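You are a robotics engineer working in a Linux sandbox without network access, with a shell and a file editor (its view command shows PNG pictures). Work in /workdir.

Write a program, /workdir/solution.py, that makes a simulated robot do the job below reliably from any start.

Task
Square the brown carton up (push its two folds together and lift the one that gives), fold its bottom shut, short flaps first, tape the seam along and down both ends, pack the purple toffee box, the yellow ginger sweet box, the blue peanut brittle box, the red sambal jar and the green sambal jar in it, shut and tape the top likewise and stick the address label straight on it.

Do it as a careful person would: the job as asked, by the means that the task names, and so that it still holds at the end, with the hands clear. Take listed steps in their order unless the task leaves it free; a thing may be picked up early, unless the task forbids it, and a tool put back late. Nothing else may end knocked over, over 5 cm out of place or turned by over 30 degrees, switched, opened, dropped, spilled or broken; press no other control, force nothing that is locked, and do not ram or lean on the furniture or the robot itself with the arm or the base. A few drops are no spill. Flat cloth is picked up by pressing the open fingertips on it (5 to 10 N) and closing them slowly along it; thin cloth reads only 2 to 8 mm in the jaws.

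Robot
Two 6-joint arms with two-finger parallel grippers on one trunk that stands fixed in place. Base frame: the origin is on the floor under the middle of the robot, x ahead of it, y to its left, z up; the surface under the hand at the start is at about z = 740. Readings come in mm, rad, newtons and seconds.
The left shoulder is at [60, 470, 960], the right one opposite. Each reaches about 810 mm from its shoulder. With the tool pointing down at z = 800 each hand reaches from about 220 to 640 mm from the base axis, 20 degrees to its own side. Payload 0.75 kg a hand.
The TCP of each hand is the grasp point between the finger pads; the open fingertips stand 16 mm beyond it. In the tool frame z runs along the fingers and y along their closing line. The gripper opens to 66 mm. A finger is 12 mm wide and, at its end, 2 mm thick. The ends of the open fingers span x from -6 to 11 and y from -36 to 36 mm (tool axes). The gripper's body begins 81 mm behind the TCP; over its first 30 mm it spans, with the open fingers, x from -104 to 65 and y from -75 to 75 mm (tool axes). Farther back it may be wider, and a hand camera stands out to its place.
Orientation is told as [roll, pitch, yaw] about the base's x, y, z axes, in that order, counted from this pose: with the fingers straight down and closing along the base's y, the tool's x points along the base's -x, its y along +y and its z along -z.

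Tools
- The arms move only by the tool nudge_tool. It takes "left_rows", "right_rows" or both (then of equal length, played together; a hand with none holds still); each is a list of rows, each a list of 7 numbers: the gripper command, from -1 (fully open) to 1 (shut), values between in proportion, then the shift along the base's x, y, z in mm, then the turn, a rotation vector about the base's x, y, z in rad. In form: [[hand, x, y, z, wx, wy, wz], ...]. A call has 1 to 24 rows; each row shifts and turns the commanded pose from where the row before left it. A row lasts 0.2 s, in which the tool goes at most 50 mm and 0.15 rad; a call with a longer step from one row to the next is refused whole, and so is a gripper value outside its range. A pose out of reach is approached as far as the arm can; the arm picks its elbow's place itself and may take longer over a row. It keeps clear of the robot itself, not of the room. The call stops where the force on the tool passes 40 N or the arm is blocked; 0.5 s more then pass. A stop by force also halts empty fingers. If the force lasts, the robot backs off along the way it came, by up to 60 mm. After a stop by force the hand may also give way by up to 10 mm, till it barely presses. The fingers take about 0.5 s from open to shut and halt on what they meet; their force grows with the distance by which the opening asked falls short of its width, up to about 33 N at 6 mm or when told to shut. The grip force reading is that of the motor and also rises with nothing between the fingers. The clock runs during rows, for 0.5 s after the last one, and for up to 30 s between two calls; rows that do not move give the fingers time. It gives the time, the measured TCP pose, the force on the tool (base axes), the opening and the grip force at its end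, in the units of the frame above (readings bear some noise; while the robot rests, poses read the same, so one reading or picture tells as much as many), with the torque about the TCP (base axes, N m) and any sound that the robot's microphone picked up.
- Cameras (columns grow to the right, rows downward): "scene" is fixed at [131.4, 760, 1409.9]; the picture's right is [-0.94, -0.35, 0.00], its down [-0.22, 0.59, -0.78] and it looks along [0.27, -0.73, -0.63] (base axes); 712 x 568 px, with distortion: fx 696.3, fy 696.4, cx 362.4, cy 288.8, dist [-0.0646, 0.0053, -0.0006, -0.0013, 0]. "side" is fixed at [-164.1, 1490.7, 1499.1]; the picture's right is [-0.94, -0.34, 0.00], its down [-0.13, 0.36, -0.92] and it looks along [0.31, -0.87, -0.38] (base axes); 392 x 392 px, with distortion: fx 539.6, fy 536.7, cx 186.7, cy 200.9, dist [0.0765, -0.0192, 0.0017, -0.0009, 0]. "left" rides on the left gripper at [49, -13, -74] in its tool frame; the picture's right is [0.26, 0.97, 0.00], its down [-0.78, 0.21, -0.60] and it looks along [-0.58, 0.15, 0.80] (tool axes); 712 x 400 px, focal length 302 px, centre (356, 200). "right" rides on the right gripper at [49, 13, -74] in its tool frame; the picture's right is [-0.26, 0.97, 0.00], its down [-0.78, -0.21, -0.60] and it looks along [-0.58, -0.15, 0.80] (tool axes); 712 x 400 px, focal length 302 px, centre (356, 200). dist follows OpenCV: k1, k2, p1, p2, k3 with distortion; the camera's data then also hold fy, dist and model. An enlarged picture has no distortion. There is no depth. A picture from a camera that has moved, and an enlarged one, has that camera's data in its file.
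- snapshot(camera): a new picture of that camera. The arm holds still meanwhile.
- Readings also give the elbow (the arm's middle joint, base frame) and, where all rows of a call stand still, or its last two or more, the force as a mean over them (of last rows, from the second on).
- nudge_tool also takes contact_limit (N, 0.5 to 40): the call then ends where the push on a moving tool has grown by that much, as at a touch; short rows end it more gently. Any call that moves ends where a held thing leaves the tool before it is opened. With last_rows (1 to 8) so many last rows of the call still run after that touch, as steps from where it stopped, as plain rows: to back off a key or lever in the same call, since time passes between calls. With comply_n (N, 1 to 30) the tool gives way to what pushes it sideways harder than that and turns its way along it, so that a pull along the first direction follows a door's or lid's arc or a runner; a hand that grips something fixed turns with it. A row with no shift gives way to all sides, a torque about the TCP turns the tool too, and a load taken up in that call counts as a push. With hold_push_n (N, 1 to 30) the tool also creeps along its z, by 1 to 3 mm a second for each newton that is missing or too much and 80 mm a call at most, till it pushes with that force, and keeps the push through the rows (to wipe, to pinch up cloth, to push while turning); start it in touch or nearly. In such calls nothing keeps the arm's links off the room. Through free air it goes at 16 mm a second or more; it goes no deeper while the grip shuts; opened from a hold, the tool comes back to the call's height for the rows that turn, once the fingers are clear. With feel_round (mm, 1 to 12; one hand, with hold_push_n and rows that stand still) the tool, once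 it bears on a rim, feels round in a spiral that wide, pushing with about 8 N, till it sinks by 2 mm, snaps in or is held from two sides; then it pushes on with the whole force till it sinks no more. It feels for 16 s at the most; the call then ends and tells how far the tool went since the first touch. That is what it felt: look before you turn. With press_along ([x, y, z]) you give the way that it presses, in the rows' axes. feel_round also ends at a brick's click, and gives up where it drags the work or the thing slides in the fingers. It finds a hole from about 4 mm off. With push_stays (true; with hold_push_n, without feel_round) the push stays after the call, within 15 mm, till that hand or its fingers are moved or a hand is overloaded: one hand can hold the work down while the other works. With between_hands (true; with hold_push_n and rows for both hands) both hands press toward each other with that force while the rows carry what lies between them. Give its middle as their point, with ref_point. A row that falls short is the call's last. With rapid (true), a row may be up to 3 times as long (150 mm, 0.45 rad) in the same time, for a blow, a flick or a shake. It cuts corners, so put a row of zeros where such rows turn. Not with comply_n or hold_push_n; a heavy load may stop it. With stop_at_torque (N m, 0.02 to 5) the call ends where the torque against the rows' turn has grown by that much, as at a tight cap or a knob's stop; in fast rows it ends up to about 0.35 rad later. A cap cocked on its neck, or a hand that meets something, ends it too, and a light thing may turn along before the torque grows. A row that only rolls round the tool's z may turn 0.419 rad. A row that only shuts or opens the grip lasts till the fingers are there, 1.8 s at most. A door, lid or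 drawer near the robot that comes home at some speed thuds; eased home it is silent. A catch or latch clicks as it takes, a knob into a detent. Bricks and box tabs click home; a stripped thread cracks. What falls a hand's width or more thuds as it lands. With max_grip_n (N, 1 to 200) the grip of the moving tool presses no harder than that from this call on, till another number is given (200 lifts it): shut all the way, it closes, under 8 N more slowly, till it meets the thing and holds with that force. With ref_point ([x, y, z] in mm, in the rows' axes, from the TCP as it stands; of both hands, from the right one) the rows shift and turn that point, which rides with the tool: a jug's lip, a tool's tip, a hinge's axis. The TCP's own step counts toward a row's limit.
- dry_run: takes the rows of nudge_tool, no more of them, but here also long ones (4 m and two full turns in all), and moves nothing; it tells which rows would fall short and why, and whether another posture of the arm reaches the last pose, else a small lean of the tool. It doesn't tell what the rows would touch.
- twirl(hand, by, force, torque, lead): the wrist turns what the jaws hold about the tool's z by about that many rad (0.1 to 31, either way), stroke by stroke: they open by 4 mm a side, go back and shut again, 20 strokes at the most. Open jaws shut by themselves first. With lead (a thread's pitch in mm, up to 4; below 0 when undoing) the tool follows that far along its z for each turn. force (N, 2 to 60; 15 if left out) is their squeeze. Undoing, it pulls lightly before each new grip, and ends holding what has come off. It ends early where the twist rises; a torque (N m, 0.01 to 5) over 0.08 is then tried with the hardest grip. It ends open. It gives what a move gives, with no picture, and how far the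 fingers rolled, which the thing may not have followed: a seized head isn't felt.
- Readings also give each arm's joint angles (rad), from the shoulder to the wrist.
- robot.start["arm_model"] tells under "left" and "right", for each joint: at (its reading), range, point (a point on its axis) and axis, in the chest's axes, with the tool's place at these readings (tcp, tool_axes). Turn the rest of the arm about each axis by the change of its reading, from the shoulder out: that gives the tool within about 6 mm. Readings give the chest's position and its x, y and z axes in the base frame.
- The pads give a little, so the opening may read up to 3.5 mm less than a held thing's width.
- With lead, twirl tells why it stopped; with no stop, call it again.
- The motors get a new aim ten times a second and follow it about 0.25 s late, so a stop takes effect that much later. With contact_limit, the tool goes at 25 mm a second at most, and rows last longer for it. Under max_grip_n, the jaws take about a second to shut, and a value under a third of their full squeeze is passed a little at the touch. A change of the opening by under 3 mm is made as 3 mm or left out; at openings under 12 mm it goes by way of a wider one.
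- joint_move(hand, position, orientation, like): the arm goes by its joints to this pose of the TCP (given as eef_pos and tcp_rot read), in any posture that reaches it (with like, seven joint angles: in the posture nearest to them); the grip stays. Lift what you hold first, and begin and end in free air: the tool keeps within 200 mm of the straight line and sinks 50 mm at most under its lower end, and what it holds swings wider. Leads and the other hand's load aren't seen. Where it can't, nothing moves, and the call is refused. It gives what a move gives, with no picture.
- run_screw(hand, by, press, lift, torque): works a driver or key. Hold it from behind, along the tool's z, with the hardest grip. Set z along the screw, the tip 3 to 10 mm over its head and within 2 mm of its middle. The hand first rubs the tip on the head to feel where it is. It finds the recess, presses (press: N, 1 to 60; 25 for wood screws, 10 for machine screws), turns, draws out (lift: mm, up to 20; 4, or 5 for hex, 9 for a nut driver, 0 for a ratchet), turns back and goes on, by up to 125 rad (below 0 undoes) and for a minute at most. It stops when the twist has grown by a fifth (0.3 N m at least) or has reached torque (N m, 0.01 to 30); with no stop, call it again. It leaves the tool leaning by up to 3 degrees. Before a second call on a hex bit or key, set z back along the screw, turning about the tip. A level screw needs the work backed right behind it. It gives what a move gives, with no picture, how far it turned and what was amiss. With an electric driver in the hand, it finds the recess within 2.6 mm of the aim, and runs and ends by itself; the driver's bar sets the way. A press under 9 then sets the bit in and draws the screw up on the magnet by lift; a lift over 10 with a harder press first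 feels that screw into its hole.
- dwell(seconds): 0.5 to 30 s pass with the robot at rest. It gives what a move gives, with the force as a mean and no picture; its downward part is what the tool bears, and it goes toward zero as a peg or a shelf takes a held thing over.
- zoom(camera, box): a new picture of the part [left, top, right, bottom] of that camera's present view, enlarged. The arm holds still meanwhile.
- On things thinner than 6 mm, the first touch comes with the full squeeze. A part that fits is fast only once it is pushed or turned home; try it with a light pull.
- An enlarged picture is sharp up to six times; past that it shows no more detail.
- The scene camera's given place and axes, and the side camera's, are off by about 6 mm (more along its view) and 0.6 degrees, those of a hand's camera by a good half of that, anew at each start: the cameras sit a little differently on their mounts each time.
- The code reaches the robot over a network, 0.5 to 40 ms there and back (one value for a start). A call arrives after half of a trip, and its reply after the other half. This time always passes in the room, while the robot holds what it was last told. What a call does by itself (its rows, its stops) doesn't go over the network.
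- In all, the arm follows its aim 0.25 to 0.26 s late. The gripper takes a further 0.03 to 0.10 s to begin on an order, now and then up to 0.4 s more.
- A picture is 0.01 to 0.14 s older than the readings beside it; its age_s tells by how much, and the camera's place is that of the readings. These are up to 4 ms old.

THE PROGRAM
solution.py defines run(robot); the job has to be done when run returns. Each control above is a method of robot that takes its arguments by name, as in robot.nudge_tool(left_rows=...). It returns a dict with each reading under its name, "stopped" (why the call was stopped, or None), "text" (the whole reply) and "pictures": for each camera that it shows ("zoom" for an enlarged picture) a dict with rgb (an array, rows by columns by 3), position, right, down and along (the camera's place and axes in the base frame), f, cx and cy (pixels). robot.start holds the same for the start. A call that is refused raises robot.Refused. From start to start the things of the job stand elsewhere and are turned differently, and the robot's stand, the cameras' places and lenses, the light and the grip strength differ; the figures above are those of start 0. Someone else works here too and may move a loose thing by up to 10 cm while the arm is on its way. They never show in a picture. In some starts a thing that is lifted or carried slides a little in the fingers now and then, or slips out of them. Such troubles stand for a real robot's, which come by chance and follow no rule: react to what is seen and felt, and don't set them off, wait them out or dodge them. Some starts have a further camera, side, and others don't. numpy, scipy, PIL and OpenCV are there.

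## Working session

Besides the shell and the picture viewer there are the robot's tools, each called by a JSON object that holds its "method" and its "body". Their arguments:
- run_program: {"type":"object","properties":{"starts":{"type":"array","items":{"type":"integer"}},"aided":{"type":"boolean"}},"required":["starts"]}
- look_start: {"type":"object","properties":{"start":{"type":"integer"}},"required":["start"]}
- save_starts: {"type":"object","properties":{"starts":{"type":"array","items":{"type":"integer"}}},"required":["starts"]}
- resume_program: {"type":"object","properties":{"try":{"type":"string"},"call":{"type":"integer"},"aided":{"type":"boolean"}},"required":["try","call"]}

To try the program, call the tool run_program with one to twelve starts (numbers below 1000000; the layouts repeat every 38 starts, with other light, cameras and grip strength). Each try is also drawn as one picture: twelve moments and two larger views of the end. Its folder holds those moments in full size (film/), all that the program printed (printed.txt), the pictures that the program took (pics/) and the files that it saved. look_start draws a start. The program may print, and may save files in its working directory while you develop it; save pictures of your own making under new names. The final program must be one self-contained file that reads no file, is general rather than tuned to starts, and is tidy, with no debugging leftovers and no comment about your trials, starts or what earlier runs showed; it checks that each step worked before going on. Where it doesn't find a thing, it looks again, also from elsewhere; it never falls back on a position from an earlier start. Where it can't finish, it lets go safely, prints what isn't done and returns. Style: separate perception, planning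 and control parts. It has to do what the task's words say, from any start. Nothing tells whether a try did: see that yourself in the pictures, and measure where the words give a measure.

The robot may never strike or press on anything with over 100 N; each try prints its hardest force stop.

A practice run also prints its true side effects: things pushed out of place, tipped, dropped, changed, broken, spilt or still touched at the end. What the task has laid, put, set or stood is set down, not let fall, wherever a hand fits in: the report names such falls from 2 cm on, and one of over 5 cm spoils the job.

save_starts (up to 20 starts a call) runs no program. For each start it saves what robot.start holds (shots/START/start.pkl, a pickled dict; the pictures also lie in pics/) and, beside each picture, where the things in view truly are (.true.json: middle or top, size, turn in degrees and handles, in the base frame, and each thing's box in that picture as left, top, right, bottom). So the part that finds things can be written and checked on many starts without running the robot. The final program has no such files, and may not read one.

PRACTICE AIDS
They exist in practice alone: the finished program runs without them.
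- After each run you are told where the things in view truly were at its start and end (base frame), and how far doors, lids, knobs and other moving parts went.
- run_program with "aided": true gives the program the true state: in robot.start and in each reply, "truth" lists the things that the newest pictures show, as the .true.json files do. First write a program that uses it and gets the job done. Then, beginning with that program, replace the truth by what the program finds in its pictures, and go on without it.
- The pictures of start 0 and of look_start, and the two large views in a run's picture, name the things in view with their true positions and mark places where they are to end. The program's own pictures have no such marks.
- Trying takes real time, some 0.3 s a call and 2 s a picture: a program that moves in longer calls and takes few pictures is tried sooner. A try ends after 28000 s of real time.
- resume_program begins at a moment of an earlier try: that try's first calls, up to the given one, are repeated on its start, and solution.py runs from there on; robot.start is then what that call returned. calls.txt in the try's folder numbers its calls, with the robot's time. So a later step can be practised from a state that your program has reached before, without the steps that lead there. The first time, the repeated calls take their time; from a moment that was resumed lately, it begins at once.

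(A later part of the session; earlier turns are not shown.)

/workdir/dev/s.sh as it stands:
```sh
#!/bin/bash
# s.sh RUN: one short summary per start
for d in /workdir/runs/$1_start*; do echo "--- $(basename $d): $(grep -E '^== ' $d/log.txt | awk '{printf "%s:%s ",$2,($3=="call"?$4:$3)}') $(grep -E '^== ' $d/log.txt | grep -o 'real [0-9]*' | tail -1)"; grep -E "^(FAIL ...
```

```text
truly, at the start (base frame, mm): brown carton middle [388.0, 52.0, 742.0], turned -114.0 degrees; purple toffee box middle [430.0, 390.0, 756.0], turned 167.0 degrees; brown carton inside top [348.0, 71.0, 828.0], turned -114.0 degrees; yellow ginger sweet box middle [405.0, 276.0, 755.0], turned 133.0 degrees; blue peanut brittle box middle [557.0, 260.0, 757.0], turned -33.0 degrees; red sambal jar middle [249.0, 245.0, 770.0], turned -41.0 degrees; green sambal jar middle [272.0, 419.0, 770.0], turned -143.0 degrees; address label middle [591.0, -283.0, 815.0], turned -93.0 degrees; brown carton back wall middle [318.0, -102.0, 752.0], turned to 178.0 degrees (shut 90.0, open 0.0); brown carton back top flap middle [404.0, -141.0, 752.0], turned to 0.0 degrees (shut 90.0, open 0.0); brown carton back bottom flap middle [233.0, -64.0, 752.0], turned to 0.0 degrees (shut 90.0, open 0.0); brown carton left wall middle [403.0, 84.0, 749.0], turned to 2.0 degrees (shut 90.0, open 0.0); brown carton right wall middle [303.0, -135.0, 745.0], turned to 2.0 degrees (shut 90.0, open 0.0); brown carton front top flap middle [474.0, 14.0, 742.0], turned to 0.0 degrees (shut 90.0, open 0.0); brown carton front bottom flap middle [303.0, 91.0, 742.0], turned to 0.0 degrees (shut 90.0, open 0.0); brown carton left top flap middle [485.0, 47.0, 749.0], turned to 0.0 degrees (shut 90.0, open 0.0)
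truly, at the end (base frame, mm): brown carton middle [326.0, -120.0, 792.0], turned 143.0 degrees; purple toffee box middle [397.0, -16.0, 763.0], turned -33.0 degrees; brown carton inside top [379.0, -51.0, 748.0], turned 143.0 degrees; yellow ginger sweet box middle [392.0, -2.0, 794.0], turned 147.0 degrees; blue peanut brittle box middle [344.0, -79.0, 765.0], turned 145.0 degrees; red sambal jar middle [333.0, 51.0, 777.0], turned -8.0 degrees; green sambal jar middle [279.0, -42.0, 777.0], turned -149.0 degrees; address label middle [348.0, -87.0, 845.0], turned 52.0 degrees; red tape gun middle [439.0, -471.0, 769.0], turned -15.0 degrees; brown carton front top flap middle [352.0, -86.0, 843.0], turned to 90.2 degrees (shut 90.0, open 0.0); brown carton left top flap middle [438.0, -98.0, 839.0], turned to 90.0 degrees (shut 90.0, open 0.0); label feeder middle [617.0, -284.0, 777.0], turned -93.0 degrees; brown carton left wall middle [473.0, -123.0, 792.0], turned to 87.7 degrees (shut 90.0, open 0.0)
truly, parts that move: brown carton back wall turns from 90 (shut) to 0 (open) degrees: 178 at the start, 45 to 178 on the way, 92.3 at the end; brown carton back top flap turns from 90 (shut) to 0 (open) degrees: 0 at the start, -0.6 to 90.3 on the way, 90.2 at the end; brown carton back bottom flap turns from 90 (shut) to 0 (open) degrees: 0 at the start, -2.6 to 90.3 on the way, 90 at the end; brown carton left wall turns from 90 (shut) to 0 (open) degrees: 2 at the start, 2 to 135 on the way, 87.7 at the end; brown carton right wall turns from 90 (shut) to 0 (open) degrees: 2 at the start, 2 to 135 on the way, 87.7 at the end; brown carton front top flap turns from 90 (shut) to 0 (open) degrees: 0 at the start, 0 to 90.3 on the way, 90.2 at the end; brown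 carton front bottom flap turns from 90 (shut) to 0 (open) degrees: 0 at the start, -1.1 to 90.3 on the way, 90.2 at the end; brown carton left top flap turns from 90 (shut) to 0 (open) degrees: 0 at the start, 0 to 147.7 on the way, 90 at the end

start 75: the program ran to its end; ended at 1087 s after 812 calls; force stops 0; side effects: none; picture: runs/125_start75/film.png
truly, at the start (base frame, mm): brown carton middle [315.0, -52.0, 742.0], turned -91.0 degrees; purple toffee box middle [563.0, -1.0, 756.0], turned -112.0 degrees; brown carton inside top [270.0, -52.0, 828.0], turned -91.0 degrees; yellow ginger sweet box middle [511.0, 250.0, 755.0], turned -46.0 degrees; blue peanut brittle box middle [341.0, 223.0, 757.0], turned 40.0 degrees; red sambal jar middle [227.0, 219.0, 770.0], turned -94.0 degrees; green sambal jar middle [316.0, 330.0, 770.0], turned 129.0 degrees; address label middle [618.0, -354.0, 815.0], turned -81.0 degrees; brown carton left wall middle [315.0, -17.0, 749.0], turned to 2.0 degrees (shut 90.0, open 0.0); brown carton left top flap middle [405.0, -18.0, 749.0], turned to 0.0 degrees (shut 90.0, open 0.0); brown carton front top flap middle [408.0, -53.0, 742.0], turned to 0.0 degrees (shut 90.0, open 0.0); brown carton left bottom flap middle [225.0, -16.0, 749.0], turned to 0.0 degrees (shut 90.0, open 0.0); brown carton back wall middle [313.0, -222.0, 752.0], turned to 178.0 degrees (shut 90.0, open 0.0); brown carton front bottom flap middle [221.0, -51.0, 742.0], turned to 0.0 degrees (shut 90.0, open 0.0); brown carton back top flap middle [407.0, -223.0, 752.0], turned to 0.0 degrees (shut 90.0, open 0.0); brown carton right wall middle [313.0, -257.0, 745.0], turned to 2.0 degrees (shut 90.0, open 0.0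)
truly, at the end (base frame, mm): brown carton middle [350.0, -161.0, 792.0], turned 143.0 degrees; purple toffee box middle [423.0, -58.0, 763.0], turned 146.0 degrees; brown carton inside top [402.0, -92.0, 748.0], turned 143.0 degrees; yellow ginger sweet box middle [412.0, -46.0, 794.0], turned -34.0 degrees; blue peanut brittle box middle [378.0, -128.0, 765.0], turned -38.0 degrees; red sambal jar middle [358.0, 6.0, 777.0], turned -64.0 degrees; green sambal jar middle [303.0, -80.0, 777.0], turned 98.0 degrees; address label middle [379.0, -129.0, 845.0], turned 54.0 degrees; red tape gun middle [372.0, -484.0, 769.0], turned 15.0 degrees; brown carton front top flap middle [376.0, -127.0, 843.0], turned to 90.3 degrees (shut 90.0, open 0.0); brown carton left top flap middle [461.0, -138.0, 839.0], turned to 90.0 degrees (shut 90.0, open 0.0); brown carton left wall middle [497.0, -163.0, 792.0], turned to 87.7 degrees (shut 90.0, open 0.0); label feeder middle [644.0, -349.0, 777.0], turned -81.0 degrees; brown carton back top flap middle [423.0, -53.0, 843.0], turned to 90.2 degrees (shut 90.0, open 0.0); brown carton right top flap middle [338.0, -41.0, 839.0], turned to 90.0 degrees (shut 90.0, open 0.0); brown carton left bottom flap middle [461.0, -138.0, 745.0], turned to 89.7 degrees (shut 90.0, open 0.0)
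truly, parts that move: brown carton left wall turns from 90 (shut) to 0 (open) degrees: 2 at the start, 2 to 135 on the way, 87.7 at the end; brown carton left top flap turns from 90 (shut) to 0 (open) degrees: 0 at the start, 0 to 148.6 on the way, 90 at the end; brown carton front top flap turns from 90 (shut) to 0 (open) degrees: 0 at the start, 0 to 90.3 on the way, 90.3 at the end; brown carton left bottom flap turns from 90 (shut) to 0 (open) degrees: 0 at the start, 0 to 150.5 on the way, 89.7 at the end; brown carton back wall turns from 90 (shut) to 0 (open) degrees: 178 at the start, 45 to 178 on the way, 92.3 at the end; brown carton front bottom flap turns from 90 (shut) to 0 (open) degrees: 0 at the start, 0 to 90.3 on the way, 90.2 at the end; brown carton back top flap turns from 90 (shut) to 0 (open) degrees: 0 at the start, -3.9 to 90.3 on the way, 90.2 at the end; brown carton right wall turns from 90 (shut) to 0 (open) degrees: 2 at the start, 2 to 135 on the way, 87.7 at the end

start 48: the program ran to its end; ended at 978 s after 748 calls; force stops 0; side effects: none; picture: runs/125_start48/film.png
truly, at the start (base frame, mm): brown carton middle [404.0, -87.0, 742.0], turned -121.0 degrees; purple toffee box middle [356.0, 176.0, 756.0], turned -50.0 degrees; brown carton inside top [365.0, -64.0, 828.0], turned -121.0 degrees; yellow ginger sweet box middle [457.0, 298.0, 755.0], turned 115.0 degrees; blue peanut brittle box middle [563.0, 210.0, 757.0], turned 83.0 degrees; red sambal jar middle [251.0, 119.0, 770.0], turned -10.0 degrees; green sambal jar middle [337.0, 338.0, 770.0], turned 6.0 degrees; address label middle [710.0, -342.0, 815.0], turned -57.0 degrees; brown carton left bottom flap middle [344.0, -11.0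, 749.0], turned to 0.0 degrees (shut 90.0, open 0.0); brown carton front bottom flap middle [323.0, -39.0, 742.0], turned to 0.0 degrees (shut 90.0, open 0.0); brown carton back bottom flap middle [236.0, -185.0, 752.0], turned to 0.0 degrees (shut 90.0, open 0.0); brown carton left wall middle [422.0, -57.0, 749.0], turned to 2.0 degrees (shut 90.0, open 0.0); brown carton back wall middle [317.0, -233.0, 752.0], turned to 178.0 degrees (shut 90.0, open 0.0); brown carton right bottom flap middle [221.0, -217.0, 745.0], turned to -0.0 degrees (shut 90.0, open 0.0); brown carton right wall middle [299.0, -263.0, 745.0], turned to 2.0 degrees (shut 90.0, open 0.0); brown carton left top flap middle [499.0, -103.0, 749.0], turned to 0.0 degrees (shut 90.0, open 0.0)
truly, at the end (base frame, mm): brown carton middle [349.0, -163.0, 792.0], turned 142.0 degrees; purple toffee box middle [422.0, -63.0, 763.0], turned -35.0 degrees; brown carton inside top [402.0, -95.0, 748.0], turned 142.0 degrees; yellow ginger sweet box middle [413.0, -48.0, 794.0], turned 144.0 degrees; blue peanut brittle box middle [370.0, -127.0, 765.0], turned -36.0 degrees; red sambal jar middle [362.0, 4.0, 777.0], turned 16.0 degrees; green sambal jar middle [298.0, -79.0, 777.0], turned -28.0 degrees; address label middle [380.0, -127.0, 845.0], turned 53.0 degrees; red tape gun middle [430.0, -434.0, 769.0], turned 21.0 degrees; brown carton front top flap middle [375.0, -129.0, 843.0], turned to 90.3 degrees (shut 90.0, open 0.0); brown carton left top flap middle [461.0, -142.0, 839.0], turned to 90.4 degrees (shut 90.0, open 0.0); brown carton left wall middle [496.0, -167.0, 792.0], turned to 87.7 degrees (shut 90.0, open 0.0); brown carton back top flap middle [423.0, -56.0, 843.0], turned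 to 90.2 degrees (shut 90.0, open 0.0); brown carton right top flap middle [338.0, -43.0, 839.0], turned to 90.0 degrees (shut 90.0, open 0.0); brown carton front bottom flap middle [375.0, -129.0, 742.0], turned to 90.0 degrees (shut 90.0, open 0.0); brown carton left bottom flap middle [461.0, -142.0, 745.0], turned to 89.7 degrees (shut 90.0, open 0.0)
truly, parts that move: brown carton left bottom flap turns from 90 (shut) to 0 (open) degrees: 0 at the start, 0 to 150.8 on the way, 89.7 at the end; brown carton front bottom flap turns from 90 (shut) to 0 (open) degrees: 0 at the start, 0 to 90.3 on the way, 90 at the end; brown carton back bottom flap turns from 90 (shut) to 0 (open) degrees: 0 at the start, -2 to 90.3 on the way, 90 at the end; brown carton left wall turns from 90 (shut) to 0 (open) degrees: 2 at the start, 2 to 135 on the way, 87.7 at the end; brown carton back wall turns from 90 (shut) to 0 (open) degrees: 178 at the start, 45 to 178 on the way, 92.3 at the end; brown carton right bottom flap turns from 90 (shut) to 0 (open) degrees: -0 at the start, -0 to 146.4 on the way, 89.7 at the end; brown carton right wall turns from 90 (shut) to 0 (open) degrees: 2 at the start, 2 to 135 on the way, 87.7 at the end; brown carton left top flap turns from 90 (shut) to 0 (open) degrees: 0 at the start, 0 to 149.3 on the way, 90.4 at the end

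start 50: the program ran to its end; ended at 1077 s after 789 calls; force stops 0; side effects: none; picture: runs/125_start50/film.png
truly, at the start (base frame, mm): purple toffee box middle [408.0, 164.0, 756.0], turned 11.0 degrees; brown carton inside top [238.0, -78.0, 828.0], turned -85.0 degrees; yellow ginger sweet box middle [547.0, -104.0, 755.0], turned 70.0 degrees; blue peanut brittle box middle [516.0, 76.0, 757.0], turned 168.0 degrees; red sambal jar middle [253.0, 191.0, 770.0], turned 123.0 degrees; green sambal jar middle [250.0, 297.0, 770.0], turned -153.0 degrees; address label middle [622.0, -428.0, 815.0], turned -97.0 degrees; brown carton left top flap middle [369.0, -31.0, 749.0], turned to 0.0 degrees (shut 90.0, open 0.0); brown carton left wall middle [279.0, -39.0, 749.0], turned to 2.0 degrees (shut 90.0, open 0.0); brown carton back wall middle [296.0, -243.0, 752.0], turned to 178.0 degrees (shut 90.0, open 0.0); brown carton back top flap middle [390.0, -235.0, 752.0], turned to 0.0 degrees (shut 90.0, open 0.0); brown carton front top flap middle [376.0, -66.0, 742.0], turned to 0.0 degrees (shut 90.0, open 0.0); brown carton right wall middle [299.0, -278.0, 745.0], turned to 2.0 degrees (shut 90.0, open 0.0); brown carton back bottom flap middle [203.0, -251.0, 752.0], turned to 0.0 degrees (shut 90.0, open 0.0); brown carton right top flap middle [389.0, -271.0, 745.0], turned to -0.0 degrees (shut 90.0, open 0.0); brown carton left bottom flap middle [190.0, -46.0, 749.0], turned to 0.0 degrees (shut 90.0, open 0.0)
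truly, at the end (base frame, mm): brown carton middle [349.0, -165.0, 792.0], turned 143.0 degrees; purple toffee box middle [418.0, -62.0, 763.0], turned 144.0 degrees; brown carton inside top [401.0, -96.0, 748.0], turned 143.0 degrees; yellow ginger sweet box middle [413.0, -49.0, 794.0], turned 146.0 degrees; blue peanut brittle box middle [368.0, -127.0, 765.0], turned -36.0 degrees; red sambal jar middle [357.0, 3.0, 777.0], turned 132.0 degrees; green sambal jar middle [296.0, -82.0, 777.0], turned -166.0 degrees; address label middle [375.0, -129.0, 845.0], turned 53.0 degrees; red tape gun middle [381.0, -481.0, 769.0], turned 3.0 degrees; brown carton front top flap middle [375.0, -130.0, 843.0], turned to 90.3 degrees (shut 90.0, open 0.0); brown carton left top flap middle [460.0, -143.0, 839.0], turned to 90.1 degrees (shut 90.0, open 0.0); brown carton left wall middle [496.0, -167.0, 792.0], turned to 87.8 degrees (shut 90.0, open 0.0); label feeder middle [648.0, -431.0, 777.0], turned -97.0 degrees; brown carton back top flap middle [423.0, -57.0, 843.0], turned to 90.2 degrees (shut 90.0, open 0.0); brown carton right top flap middle [337.0, -45.0, 839.0], turned to 90.0 degrees (shut 90.0, open 0.0); brown carton left bottom flap middle [460.0, -143.0, 745.0], turned to 89.7 degrees (shut 90.0, open 0.0)
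truly, parts that move: brown carton left top flap turns from 90 (shut) to 0 (open) degrees: 0 at the start, 0 to 148.8 on the way, 90.1 at the end; brown carton left wall turns from 90 (shut) to 0 (open) degrees: 2 at the start, 2 to 135 on the way, 87.8 at the end; brown carton back wall turns from 90 (shut) to 0 (open) degrees: 178 at the start, 45 to 178 on the way, 92.2 at the end; brown carton back top flap turns from 90 (shut) to 0 (open) degrees: 0 at the start, -2.2 to 90.3 on the way, 90.2 at the end; brown carton front top flap turns from 90 (shut) to 0 (open) degrees: 0 at the start, -0.4 to 90.3 on the way, 90.3 at the end; brown carton right wall turns from 90 (shut) to 0 (open) degrees: 2 at the start, 2 to 135 on the way, 87.8 at the end; brown carton back bottom flap turns from 90 (shut) to 0 (open) degrees: 0 at the start, -2.5 to 90.3 on the way, 90 at the end; brown carton right top flap turns from 90 (shut) to 0 (open) degrees: -0 at the start, -0 to 97.3 on the way, 90 at the end

start 64: the program ran to its end; ended at 694 s after 552 calls; force stops 0; side effects: none; picture: runs/125_start64/film.png
truly, at the start (base frame, mm): brown carton middle [465.0, 85.0, 742.0], turned -90.0 degrees; purple toffee box middle [489.0, 298.0, 756.0], turned -166.0 degrees; brown carton inside top [420.0, 85.0, 828.0], turned -90.0 degrees; yellow ginger sweet box middle [442.0, 471.0, 755.0], turned 134.0 degrees; blue peanut brittle box middle [679.0, 365.0, 757.0], turned 179.0 degrees; red sambal jar middle [332.0, 299.0, 770.0], turned 37.0 degrees; green sambal jar middle [319.0, 446.0, 770.0], turned -176.0 degrees; address label middle [685.0, -250.0, 815.0], turned -90.0 degrees; brown carton back bottom flap middle [371.0, -85.0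, 752.0], turned to 0.0 degrees (shut 90.0, open 0.0); brown carton front bottom flap middle [371.0, 85.0, 742.0], turned to 0.0 degrees (shut 90.0, open 0.0); brown carton left bottom flap middle [375.0, 120.0, 749.0], turned to 0.0 degrees (shut 90.0, open 0.0); brown carton back wall middle [465.0, -85.0, 752.0], turned to 178.0 degrees (shut 90.0, open 0.0); brown carton left wall middle [465.0, 120.0, 749.0], turned to 2.0 degrees (shut 90.0, open 0.0); brown carton back top flap middle [559.0, -85.0, 752.0], turned to 0.0 degrees (shut 90.0, open 0.0); brown carton front top flap middle [559.0, 85.0, 742.0], turned to 0.0 degrees (shut 90.0, open 0.0); brown carton left top flap middle [555.0, 120.0, 749.0], turned to 0.0 degrees (shut 90.0, open 0.0)
truly, at the end (base frame, mm): brown carton middle [367.0, -22.0, 876.0], turned 3.0 degrees; purple toffee box middle [519.0, 352.0, 756.0], turned -90.0 degrees; brown carton inside top [362.0, 64.0, 921.0], turned 3.0 degrees; yellow ginger sweet box middle [442.0, 471.0, 755.0], turned 134.0 degrees; blue peanut brittle box middle [679.0, 365.0, 757.0], turned 179.0 degrees; red sambal jar middle [401.0, 381.0, 770.0], turned 15.0 degrees; green sambal jar middle [319.0, 446.0, 770.0], turned -176.0 degrees; address label middle [685.0, -250.0, 815.0], turned -90.0 degrees; brown carton back wall middle [364.0, 151.0, 876.0], turned to 92.3 degrees (shut 90.0, open 0.0); brown carton back bottom flap middle [366.0, 108.0, 930.0], turned to 86.2 degrees (shut 90.0, open 0.0); red tape gun middle [480.0, -369.0, 769.0], turned 2.0 degrees; brown carton right bottom flap middle [444.0, 71.0, 923.0], turned to 89.7 degrees (shut 90.0, open 0.0); brown carton left bottom flap middle [287.0, 59.0, 923.0], turned to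 89.7 degrees (shut 90.0, open 0.0); brown carton back top flap middle [364.0, 152.0, 783.0], turned to -1.2 degrees (shut 90.0, open 0.0); brown carton right wall middle [487.0, 72.0, 876.0], turned to 87.7 degrees (shut 90.0, open 0.0); brown carton front bottom flap middle [364.0, 21.0, 930.0], turned to 86.5 degrees (shut 90.0, open 0.0)
truly, parts that move: brown carton back bottom flap turns from 90 (shut) to 0 (open) degrees: 0 at the start, -2.7 to 90.3 on the way, 86.2 at the end; brown carton front bottom flap turns from 90 (shut) to 0 (open) degrees: 0 at the start, -2.1 to 90.3 on the way, 86.5 at the end; brown carton left bottom flap turns from 90 (shut) to 0 (open) degrees: 0 at the start, 0 to 152.8 on the way, 89.7 at the end; brown carton back wall turns from 90 (shut) to 0 (open) degrees: 178 at the start, 45 to 178 on the way, 92.3 at the end; brown carton left wall turns from 90 (shut) to 0 (open) degrees: 2 at the start, 2 to 135 on the way, 87.7 at the end; brown carton back top flap turns from 90 (shut) to 0 (open) degrees: 0 at the start, -3.1 to 3.4 on the way, -1.2 at the end; brown carton front top flap turns from 90 (shut) to 0 (open) degrees: 0 at the start, -1.2 to 5.7 on the way, 1.4 at the end; brown carton left top flap turns from 90 (shut) to 0 (open) degrees: 0 at the start, 0 to 0.4 on the way, 0.4 at the end

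start 66: the program ran to its end; ended at 997 s after 743 calls; force stops 0; side effects: none; picture: runs/125_start66/film.png
truly, at the start (base frame, mm): brown carton middle [413.0, -22.0, 742.0], turned -115.0 degrees; purple toffee box middle [336.0, 275.0, 756.0], turned 43.0 degrees; brown carton inside top [373.0, -3.0, 828.0], turned -115.0 degrees; yellow ginger sweet box middle [448.0, 199.0, 755.0], turned 101.0 degrees; blue peanut brittle box middle [550.0, 191.0, 757.0], turned 31.0 degrees; red sambal jar middle [248.0, 124.0, 770.0], turned 65.0 degrees; green sambal jar middle [537.0, 334.0, 770.0], turned -101.0 degrees; address label middle [673.0, -350.0, 815.0], turned -116.0 degrees; brown carton front bottom flap middle [328.0, 17.0, 742.0], turned to 0.0 degrees (shut 90.0, open 0.0); brown carton left bottom flap middle [346.0, 47.0, 749.0], turned to 0.0 degrees (shut 90.0, open 0.0); brown carton left wall middle [428.0, 10.0, 749.0], turned to 2.0 degrees (shut 90.0, open 0.0); brown carton back bottom flap middle [257.0, -137.0, 752.0], turned to 0.0 degrees (shut 90.0, open 0.0); brown carton back wall middle [343.0, -176.0, 752.0], turned to 178.0 degrees (shut 90.0, open 0.0); brown carton right bottom flap middle [246.0, -171.0, 745.0], turned to -0.0 degrees (shut 90.0, open 0.0); brown carton front top flap middle [498.0, -61.0, 742.0], turned to 0.0 degrees (shut 90.0, open 0.0); brown carton left top flap middle [510.0, -27.0, 749.0], turned to 0.0 degrees (shut 90.0, open 0.0)
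truly, at the end (base frame, mm): brown carton middle [343.0, -163.0, 792.0], turned 142.0 degrees; purple toffee box middle [415.0, -60.0, 763.0], turned 143.0 degrees; brown carton inside top [396.0, -95.0, 748.0], turned 142.0 degrees; yellow ginger sweet box middle [408.0, -46.0, 794.0], turned 143.0 degrees; blue peanut brittle box middle [366.0, -128.0, 765.0], turned -38.0 degrees; red sambal jar middle [354.0, 6.0, 777.0], turned 94.0 degrees; green sambal jar middle [298.0, -77.0, 777.0], turned -45.0 degrees; address label middle [372.0, -126.0, 845.0], turned 52.0 degrees; red tape gun middle [454.0, -509.0, 769.0], turned -1.0 degrees; brown carton front top flap middle [370.0, -129.0, 843.0], turned to 90.3 degrees (shut 90.0, open 0.0); brown carton left top flap middle [455.0, -142.0, 839.0], turned to 90.4 degrees (shut 90.0, open 0.0); brown carton left wall middle [490.0, -167.0, 792.0], turned to 87.7 degrees (shut 90.0, open 0.0); brown carton back top flap middle [418.0, -56.0, 843.0], turned to 90.2 degrees (shut 90.0, open 0.0); brown carton front bottom flap middle [370.0, -129.0, 742.0], turned to 90.0 degrees (shut 90.0, open 0.0); brown carton right top flap middle [332.0, -43.0, 839.0], turned to 90.0 degrees (shut 90.0, open 0.0); brown carton left bottom flap middle [455.0, -142.0, 745.0], turned to 89.7 degrees (shut 90.0, open 0.0)
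truly, parts that move: brown carton front bottom flap turns from 90 (shut) to 0 (open) degrees: 0 at the start, -1.8 to 90.3 on the way, 90 at the end; brown carton left bottom flap turns from 90 (shut) to 0 (open) degrees: 0 at the start, 0 to 150.4 on the way, 89.7 at the end; brown carton left wall turns from 90 (shut) to 0 (open) degrees: 2 at the start, 2 to 135 on the way, 87.7 at the end; brown carton back bottom flap turns from 90 (shut) to 0 (open) degrees: 0 at the start, -2.2 to 90.3 on the way, 90 at the end; brown carton back wall turns from 90 (shut) to 0 (open) degrees: 178 at the start, 45 to 178 on the way, 92.3 at the end; brown carton right bottom flap turns from 90 (shut) to 0 (open) degrees: -0 at the start, -0 to 147.5 on the way, 89.7 at the end; brown carton front top flap turns from 90 (shut) to 0 (open) degrees: 0 at the start, 0 to 90.3 on the way, 90.3 at the end; brown carton left top flap turns from 90 (shut) to 0 (open) degrees: 0 at the start, 0 to 149.1 on the way, 90.4 at the end

start 70: the program ran to its end; ended at 944 s after 698 calls; force stops 0; side effects: none; picture: runs/125_start70/film.png
truly, at the start (base frame, mm): brown carton middle [382.0, -41.0, 742.0], turned -84.0 degrees; purple toffee box middle [263.0, 171.0, 756.0], turned -160.0 degrees; brown carton inside top [337.0, -46.0, 828.0], turned -84.0 degrees; yellow ginger sweet box middle [330.0, 288.0, 755.0], turned -67.0 degrees; blue peanut brittle box middle [556.0, -81.0, 757.0], turned 103.0 degrees; red sambal jar middle [261.0, 389.0, 770.0], turned -68.0 degrees; green sambal jar middle [491.0, 319.0, 770.0], turned -8.0 degrees; address label middle [684.0, -312.0, 815.0], turned -99.0 degrees; brown carton back wall middle [399.0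, -210.0, 752.0], turned to 178.0 degrees (shut 90.0, open 0.0); brown carton back bottom flap middle [306.0, -220.0, 752.0], turned to 0.0 degrees (shut 90.0, open 0.0); brown carton back top flap middle [492.0, -201.0, 752.0], turned to 0.0 degrees (shut 90.0, open 0.0); brown carton left wall middle [378.0, -6.0, 749.0], turned to 2.0 degrees (shut 90.0, open 0.0); brown carton front bottom flap middle [288.0, -51.0, 742.0], turned to 0.0 degrees (shut 90.0, open 0.0); brown carton front top flap middle [475.0, -32.0, 742.0], turned to 0.0 degrees (shut 90.0, open 0.0); brown carton left bottom flap middle [289.0, -15.0, 749.0], turned to 0.0 degrees (shut 90.0, open 0.0); brown carton left top flap middle [468.0, 3.0, 749.0], turned to 0.0 degrees (shut 90.0, open 0.0)
truly, at the end (base frame, mm): brown carton middle [355.0, -159.0, 792.0], turned 144.0 degrees; purple toffee box middle [424.0, -54.0, 763.0], turned -32.0 degrees; brown carton inside top [405.0, -88.0, 748.0], turned 144.0 degrees; yellow ginger sweet box middle [419.0, -37.0, 794.0], turned 148.0 degrees; blue peanut brittle box middle [375.0, -122.0, 765.0], turned -34.0 degrees; red sambal jar middle [360.0, 7.0, 777.0], turned -81.0 degrees; green sambal jar middle [304.0, -77.0, 777.0], turned 29.0 degrees; address label middle [684.0, -312.0, 815.0], turned -99.0 degrees; brown carton front top flap middle [375.0, -130.0, 869.0], turned to 53.4 degrees (shut 90.0, open 0.0); red tape gun middle [386.0, -630.0, 767.0], turned 105.0 degrees; brown carton left top flap middle [466.0, -133.0, 839.0], turned to 90.2 degrees (shut 90.0, open 0.0); brown carton left wall middle [502.0, -157.0, 792.0], turned to 87.7 degrees (shut 90.0, open 0.0); brown carton back top flap middle [431.0, -42.0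, 869.0], turned to 53.0 degrees (shut 90.0, open 0.0); brown carton front bottom flap middle [380.0, -124.0, 742.0], turned to 90.0 degrees (shut 90.0, open 0.0); brown carton right top flap middle [340.0, -39.0, 840.0], turned to 88.9 degrees (shut 90.0, open 0.0)
truly, parts that move: brown carton back wall turns from 90 (shut) to 0 (open) degrees: 178 at the start, 45 to 178 on the way, 92.3 at the end; brown carton back bottom flap turns from 90 (shut) to 0 (open) degrees: 0 at the start, -1.2 to 90.3 on the way, 90 at the end; brown carton back top flap turns from 90 (shut) to 0 (open) degrees: 0 at the start, -4.4 to 90.3 on the way, 53 at the end; brown carton left wall turns from 90 (shut) to 0 (open) degrees: 2 at the start, 2 to 135 on the way, 87.7 at the end; brown carton front bottom flap turns from 90 (shut) to 0 (open) degrees: 0 at the start, -1.7 to 90.3 on the way, 90 at the end; brown carton front top flap turns from 90 (shut) to 0 (open) degrees: 0 at the start, -0.1 to 90.3 on the way, 53.4 at the end; brown carton left bottom flap turns from 90 (shut) to 0 (open) degrees: 0 at the start, 0 to 148.8 on the way, 89.7 at the end; brown carton left top flap turns from 90 (shut) to 0 (open) degrees: 0 at the start, 0 to 148.9 on the way, 90.2 at the end

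start 71: the program ran to its end; ended at 757 s after 584 calls; force stops 0; side effects: none; picture: runs/125_start71/film.png
truly, at the start (base frame, mm): brown carton middle [412.0, -54.0, 742.0], turned -108.0 degrees; purple toffee box middle [352.0, 207.0, 756.0], turned 121.0 degrees; brown carton inside top [369.0, -40.0, 828.0], turned -108.0 degrees; yellow ginger sweet box middle [506.0, 371.0, 755.0], turned 27.0 degrees; blue peanut brittle box middle [582.0, 159.0, 757.0], turned -83.0 degrees; red sambal jar middle [488.0, 243.0, 770.0], turned -102.0 degrees; green sambal jar middle [340.0, 359.0, 770.0], turned 7.0 degrees; address label middle [664.0, -318.0, 815.0], turned -76.0 degrees; brown carton front bottom flap middle [322.0, -25.0, 742.0], turned to 0.0 degrees (shut 90.0, open 0.0); brown carton left bottom flap middle [337.0, 7.0, 749.0], turned to 0.0 degrees (shut 90.0, open 0.0); brown carton left wall middle [422.0, -20.0, 749.0], turned to 2.0 degrees (shut 90.0, open 0.0); brown carton back bottom flap middle [271.0, -187.0, 752.0], turned to 0.0 degrees (shut 90.0, open 0.0); brown carton back wall middle [360.0, -216.0, 752.0], turned to 178.0 degrees (shut 90.0, open 0.0); brown carton right bottom flap middle [264.0, -222.0, 745.0], turned to -0.0 degrees (shut 90.0, open 0.0); brown carton right wall middle [350.0, -249.0, 745.0], turned to 2.0 degrees (shut 90.0, open 0.0); brown carton front top flap middle [501.0, -82.0, 742.0], turned to 0.0 degrees (shut 90.0, open 0.0)
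truly, at the end (base frame, mm): brown carton middle [369.0, -11.0, 792.0], turned -179.0 degrees; purple toffee box middle [360.0, 112.0, 763.0], turned 2.0 degrees; brown carton inside top [368.0, 75.0, 748.0], turned -179.0 degrees; yellow ginger sweet box middle [506.0, 371.0, 755.0], turned 27.0 degrees; blue peanut brittle box middle [361.0, 29.0, 765.0], turned -178.0 degrees; red sambal jar middle [277.0, 126.0, 777.0], turned 32.0 degrees; green sambal jar middle [277.0, 36.0, 777.0], turned 78.0 degrees; address label middle [664.0, -318.0, 815.0], turned -76.0 degrees; brown carton back top flap middle [361.0, 162.0, 886.0], turned to 0.0 degrees (shut 90.0, open 0.0); red tape gun middle [429.0, -466.0, 769.0], turned 9.0 degrees; brown carton back wall middle [361.0, 162.0, 792.0], turned to 92.3 degrees (shut 90.0, open 0.0); brown carton left top flap middle [487.0, 77.0, 882.0], turned to 0.0 degrees (shut 90.0, open 0.0); brown carton right top flap middle [243.0, 74.0, 882.0], turned to 0.0 degrees (shut 90.0, open 0.0); brown carton back bottom flap middle [361.0, 119.0, 742.0], turned to 90.2 degrees (shut 90.0, open 0.0); brown carton left wall middle [487.0, 77.0, 792.0], turned to 87.7 degrees (shut 90.0, open 0.0); brown carton front top flap middle [369.0, -11.0, 886.0], turned to 0.6 degrees (shut 90.0, open 0.0)
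truly, parts that move: brown carton front bottom flap turns from 90 (shut) to 0 (open) degrees: 0 at the start, -2.4 to 90.4 on the way, 90.2 at the end; brown carton left bottom flap turns from 90 (shut) to 0 (open) degrees: 0 at the start, 0 to 147.7 on the way, 89.9 at the end; brown carton left wall turns from 90 (shut) to 0 (open) degrees: 2 at the start, 2 to 135 on the way, 87.7 at the end; brown carton back bottom flap turns from 90 (shut) to 0 (open) degrees: 0 at the start, -2.5 to 90.3 on the way, 90.2 at the end; brown carton back wall turns from 90 (shut) to 0 (open) degrees: 178 at the start, 45 to 178 on the way, 92.3 at the end; brown carton right bottom flap turns from 90 (shut) to 0 (open) degrees: -0 at the start, -0 to 148.5 on the way, 89.9 at the end; brown carton right wall turns from 90 (shut) to 0 (open) degrees: 2 at the start, 2 to 135 on the way, 87.7 at the end; brown carton front top flap turns from 90 (shut) to 0 (open) degrees: 0 at the start, 0 to 4.8 on the way, 0.6 at the end

start 53: the program ran to its end; ended at 448 s after 341 calls; force stops 0; side effects: none; picture: runs/125_start53/film.png
truly, at the start (base frame, mm): brown carton middle [392.0, -96.0, 742.0], turned -87.0 degrees; purple toffee box middle [438.0, 149.0, 756.0], turned -31.0 degrees; brown carton inside top [348.0, -98.0, 828.0], turned -87.0 degrees; yellow ginger sweet box middle [385.0, 343.0, 755.0], turned 85.0 degrees; blue peanut brittle box middle [613.0, 264.0, 757.0], turned -148.0 degrees; red sambal jar middle [255.0, 226.0, 770.0], turned 176.0 degrees; green sambal jar middle [289.0, 107.0, 770.0], turned 88.0 degrees; address label middle [713.0, -378.0, 815.0], turned -56.0 degrees; brown carton left bottom flap middle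 [301.0, -65.0, 749.0], turned to 0.0 degrees (shut 90.0, open 0.0); brown carton front bottom flap middle [299.0, -101.0, 742.0], turned to 0.0 degrees (shut 90.0, open 0.0); brown carton left wall middle [391.0, -61.0, 749.0], turned to 2.0 degrees (shut 90.0, open 0.0); brown carton left top flap middle [480.0, -56.0, 749.0], turned to 0.0 degrees (shut 90.0, open 0.0); brown carton back bottom flap middle [308.0, -270.0, 752.0], turned to 0.0 degrees (shut 90.0, open 0.0); brown carton front top flap middle [486.0, -90.0, 742.0], turned to 0.0 degrees (shut 90.0, open 0.0); brown carton back wall middle [402.0, -265.0, 752.0], turned to 178.0 degrees (shut 90.0, open 0.0); brown carton right bottom flap middle [314.0, -305.0, 745.0], turned to -0.0 degrees (shut 90.0, open 0.0)
truly, at the end (base frame, mm): brown carton middle [392.0, -241.0, 876.0], turned 2.0 degrees; purple toffee box middle [456.0, 477.0, 756.0], turned 0.0 degrees; brown carton inside top [389.0, -154.0, 921.0], turned 2.0 degrees; yellow ginger sweet box middle [379.0, 402.0, 755.0], turned 0.0 degrees; blue peanut brittle box middle [531.0, 371.0, 757.0], turned -90.0 degrees; red sambal jar middle [274.0, 329.0, 770.0], turned -115.0 degrees; green sambal jar middle [289.0, 477.0, 770.0], turned 17.0 degrees; address label middle [713.0, -378.0, 815.0], turned -56.0 degrees; brown carton front bottom flap middle [391.0, -207.0, 954.0], turned to 52.2 degrees (shut 90.0, open 0.0); brown carton left bottom flap middle [314.0, -158.0, 924.0], turned to 89.3 degrees (shut 90.0, open 0.0); brown carton right bottom flap middle [471.0, -151.0, 924.0], turned to 88.8 degrees (shut 90.0, open 0.0); brown carton left wall middle [271.0, -157.0, 876.0], turned to 87.7 degrees (shut 90.0, open 0.0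); red tape gun middle [461.0, -457.0, 769.0], turned 4.0 degrees; brown carton front top flap middle [392.0, -241.0, 783.0], turned to 0.7 degrees (shut 90.0, open 0.0); brown carton back bottom flap middle [394.0, -74.0, 970.0], turned to 8.7 degrees (shut 90.0, open 0.0); brown carton right wall middle [514.0, -151.0, 876.0], turned to 87.7 degrees (shut 90.0, open 0.0)
truly, parts that move: brown carton left bottom flap turns from 90 (shut) to 0 (open) degrees: 0 at the start, 0 to 146.9 on the way, 89.3 at the end; brown carton front bottom flap turns from 90 (shut) to 0 (open) degrees: 0 at the start, -2.4 to 90.3 on the way, 52.2 at the end; brown carton left wall turns from 90 (shut) to 0 (open) degrees: 2 at the start, 2 to 135 on the way, 87.7 at the end; brown carton left top flap turns from 90 (shut) to 0 (open) degrees: 0 at the start, 0 to 0 on the way, 0 at the end; brown carton back bottom flap turns from 90 (shut) to 0 (open) degrees: 0 at the start, -2.8 to 26.9 on the way, 8.7 at the end; brown carton front top flap turns from 90 (shut) to 0 (open) degrees: 0 at the start, 0 to 7.7 on the way, 0.7 at the end; brown carton back wall turns from 90 (shut) to 0 (open) degrees: 178 at the start, 45 to 178 on the way, 92.3 at the end; brown carton right bottom flap turns from 90 (shut) to 0 (open) degrees: -0 at the start, -0 to 146.9 on the way, 88.8 at the end
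```

```bash
cd /workdir; bash dev/s.sh 125 200 5 | sed 's/survey:[0-9]* clear_room:[0-9]* //'
```

```text
--- 125_start48: square_up:195 stand_up:209 shut_bottom:279 tape:375 turn_over:424 pack:508 bring_back:530 shut_top:600 tape_top:691 label:748  real 1657
--- 125_start50: square_up:208 stand_up:223 shut_bottom:293 tape:397 turn_over:445 pack:535 bring_back:558 shut_top:627 tape_top:728 label:789  real 1773
--- 125_start53: square_up:228 stand_up:242 shut_bottom:317 fail:329  real 607
  seen red sambal jar (array([250. , 211.1, 740. ]), array([51., 51., 60.]), 0) [251.0, 214.0, 770.0] 177.0 0 True
  [134] stopped in row 6 (left hand): the held thing left the tool
  SLIP green sambal jar [344.8 205.6 923. ] [357.0, 161.0, 770.0] 62.0 0 True
  seen green sambal jar (array([355.5, 158.8, 740. ]), array([51., 51., 60.]), 0) [357.0, 161.0, 770.0] 62.0 0 True
FAIL Trouble('no way for the hand to get there') @ tape:2646 > use_gun:2372 > lay_tape:2406 > bring_gun:2388 > best_way:1063
--- 125_start64: square_up:156 stand_up:170 shut_bottom:240 tape:389 fail:545  real 770
  [251] stopped in row 4 (right hand): the held thing left the tool
  [359] stopped in row 2 (right hand): the held thing left the tool
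  [360] stopped (right hand): the held thing left the tool
FAIL Trouble('the carton could not be turned over') @ turn_over:2510
--- 125_start65: square_up:213 stand_up:228 shut_bottom:297 tape:390 turn_over:440 pack:530 bring_back:553 shut_top:622 tape_top:725 label:783  real 1683
  [67] stopped in row 6 (left hand): the held thing left the tool
  SLIP purple toffee box [324.3 332.6 888.1] [326.0, 332.0, 756.0] -117.0 0 True
  seen purple toffee box (array([321.2, 336.9, 740. ]), array([105.,  48.,  32.]), 63) [326.0, 332.0, 756.0] -117.0 0 True
--- 125_start66: square_up:180 stand_up:194 shut_bottom:263 tape:359 turn_over:407 pack:498 bring_back:519 shut_top:589 tape_top:687 label:743  real 1716
--- 125_start68: square_up:178 stand_up:192 shut_bottom:261 tape:375 turn_over:423 pack:528 bring_back:551 shut_top:620 tape_top:725 label:786  real 1734
  seen blue peanut brittle box (array([628.4, 227.1, 740. ]), array([95., 45., 35.]), 85) [630.0, 230.0, 757.0] -94.0 0 True
  seen blue peanut brittle box (array([581.5, 249.7, 740. ]), array([95., 45., 35.]), 100) [583.0, 250.0, 757.0] -80.0 0 True
--- 125_start69: square_up:168 stand_up:182 shut_bottom:252 tape:356 turn_over:404 pack:500 bring_back:521 shut_top:592 tape_top:699 label:756  real 1675
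  [673]  right hand : row 13 (row 13: joint 4 at its end (1 is at the shoulder); short by 18.0 mm and 0.087 rad)
--- 125_start70: square_up:201 stand_up:217 shut_bottom:287 tape:412 turn_over:463 pack:555 bring_back:577 shut_top:649 fail:691  real 1401
  [374] stopped in row 24 (right hand): the held thing left the tool
FAIL Trouble('the tape gun was lost') @ tape_top:2654 > tape:2646 > use_gun:2368 > take_gun:2330 > grip_gun:2290 > find_again:1862
--- 125_start71: square_up:232 stand_up:246 shut_bottom:316 tape:413 turn_over:462 fail:576  real 866
  seen yellow ginger sweet box (array([510. , 367.1, 740. ]), array([85., 50., 30.]), 27) [506.0, 371.0, 755.0] 27.0 0 True
FAIL Trouble('no way for the hand to get there') @ pack:2526 > pack_one:2537 > set_aside:1971 > draw_nearer:1947 > best_way:1063
--- 125_start72: square_up:170 stand_up:184 shut_bottom:253 tape:346 turn_over:394 pack:484 bring_back:505 shut_top:575 tape_top:672 label:731  real 1629
--- 125_start75: square_up:208 stand_up:224 shut_bottom:293 tape:399 turn_over:447 pack:554 bring_back:575 shut_top:645 tape_top:750 label:812  real 1818
  [511] stopped in row 5 (left hand): the held thing left the tool
  SLIP blue peanut brittle box [401.7 388.8 969.6] [394.0, 398.0, 757.0] -179.0 0 True
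  seen blue peanut brittle box (array([393.2, 401.1, 740. ]), array([95., 45., 35.]), 0) [394.0, 398.0, 757.0] -179.0 0 True
```

```bash
cd /workdir; ls; wc -l src/*; cat solution.py; ls runs | tail -20
```

```text
dev
pics
runs
shots
solution.py
src
start0
   209 src/10_geometry.py
   199 src/20_perception.py
   330 src/22_models.py
   185 src/24_carton.py
   232 src/30_planning.py
   222 src/32_hands.py
   292 src/40_control.py
    92 src/44_taping.py
   273 src/50_job.py
    93 src/52_square.py
   153 src/54_flaps.py
   142 src/56_tape.py
    94 src/58_move.py
    45 src/60_pack.py
    77 src/62_label.py
    63 src/90_steps.py
  2701 total
import sys,os;sys.path.insert(0,'/workdir/dev')
from wrap import *
def run(robot):
    s=os.getcwd().split('_')[-1];spec=[x for x in "".split() if glob.glob(f'/workdir/runs/{x.split(":")[0]}_{s}')]
    main(robot,resume=spec[0].replace(':',f'_{s}:') if spec else None,until="" or None)
120_start56
120_start61
120_start65
120_start67
121_start65
122_start65
123_start65
124_start65
125_start48
125_start50
125_start53
125_start64
125_start65
125_start66
125_start68
125_start69
125_start70
125_start71
125_start72
125_start75
```

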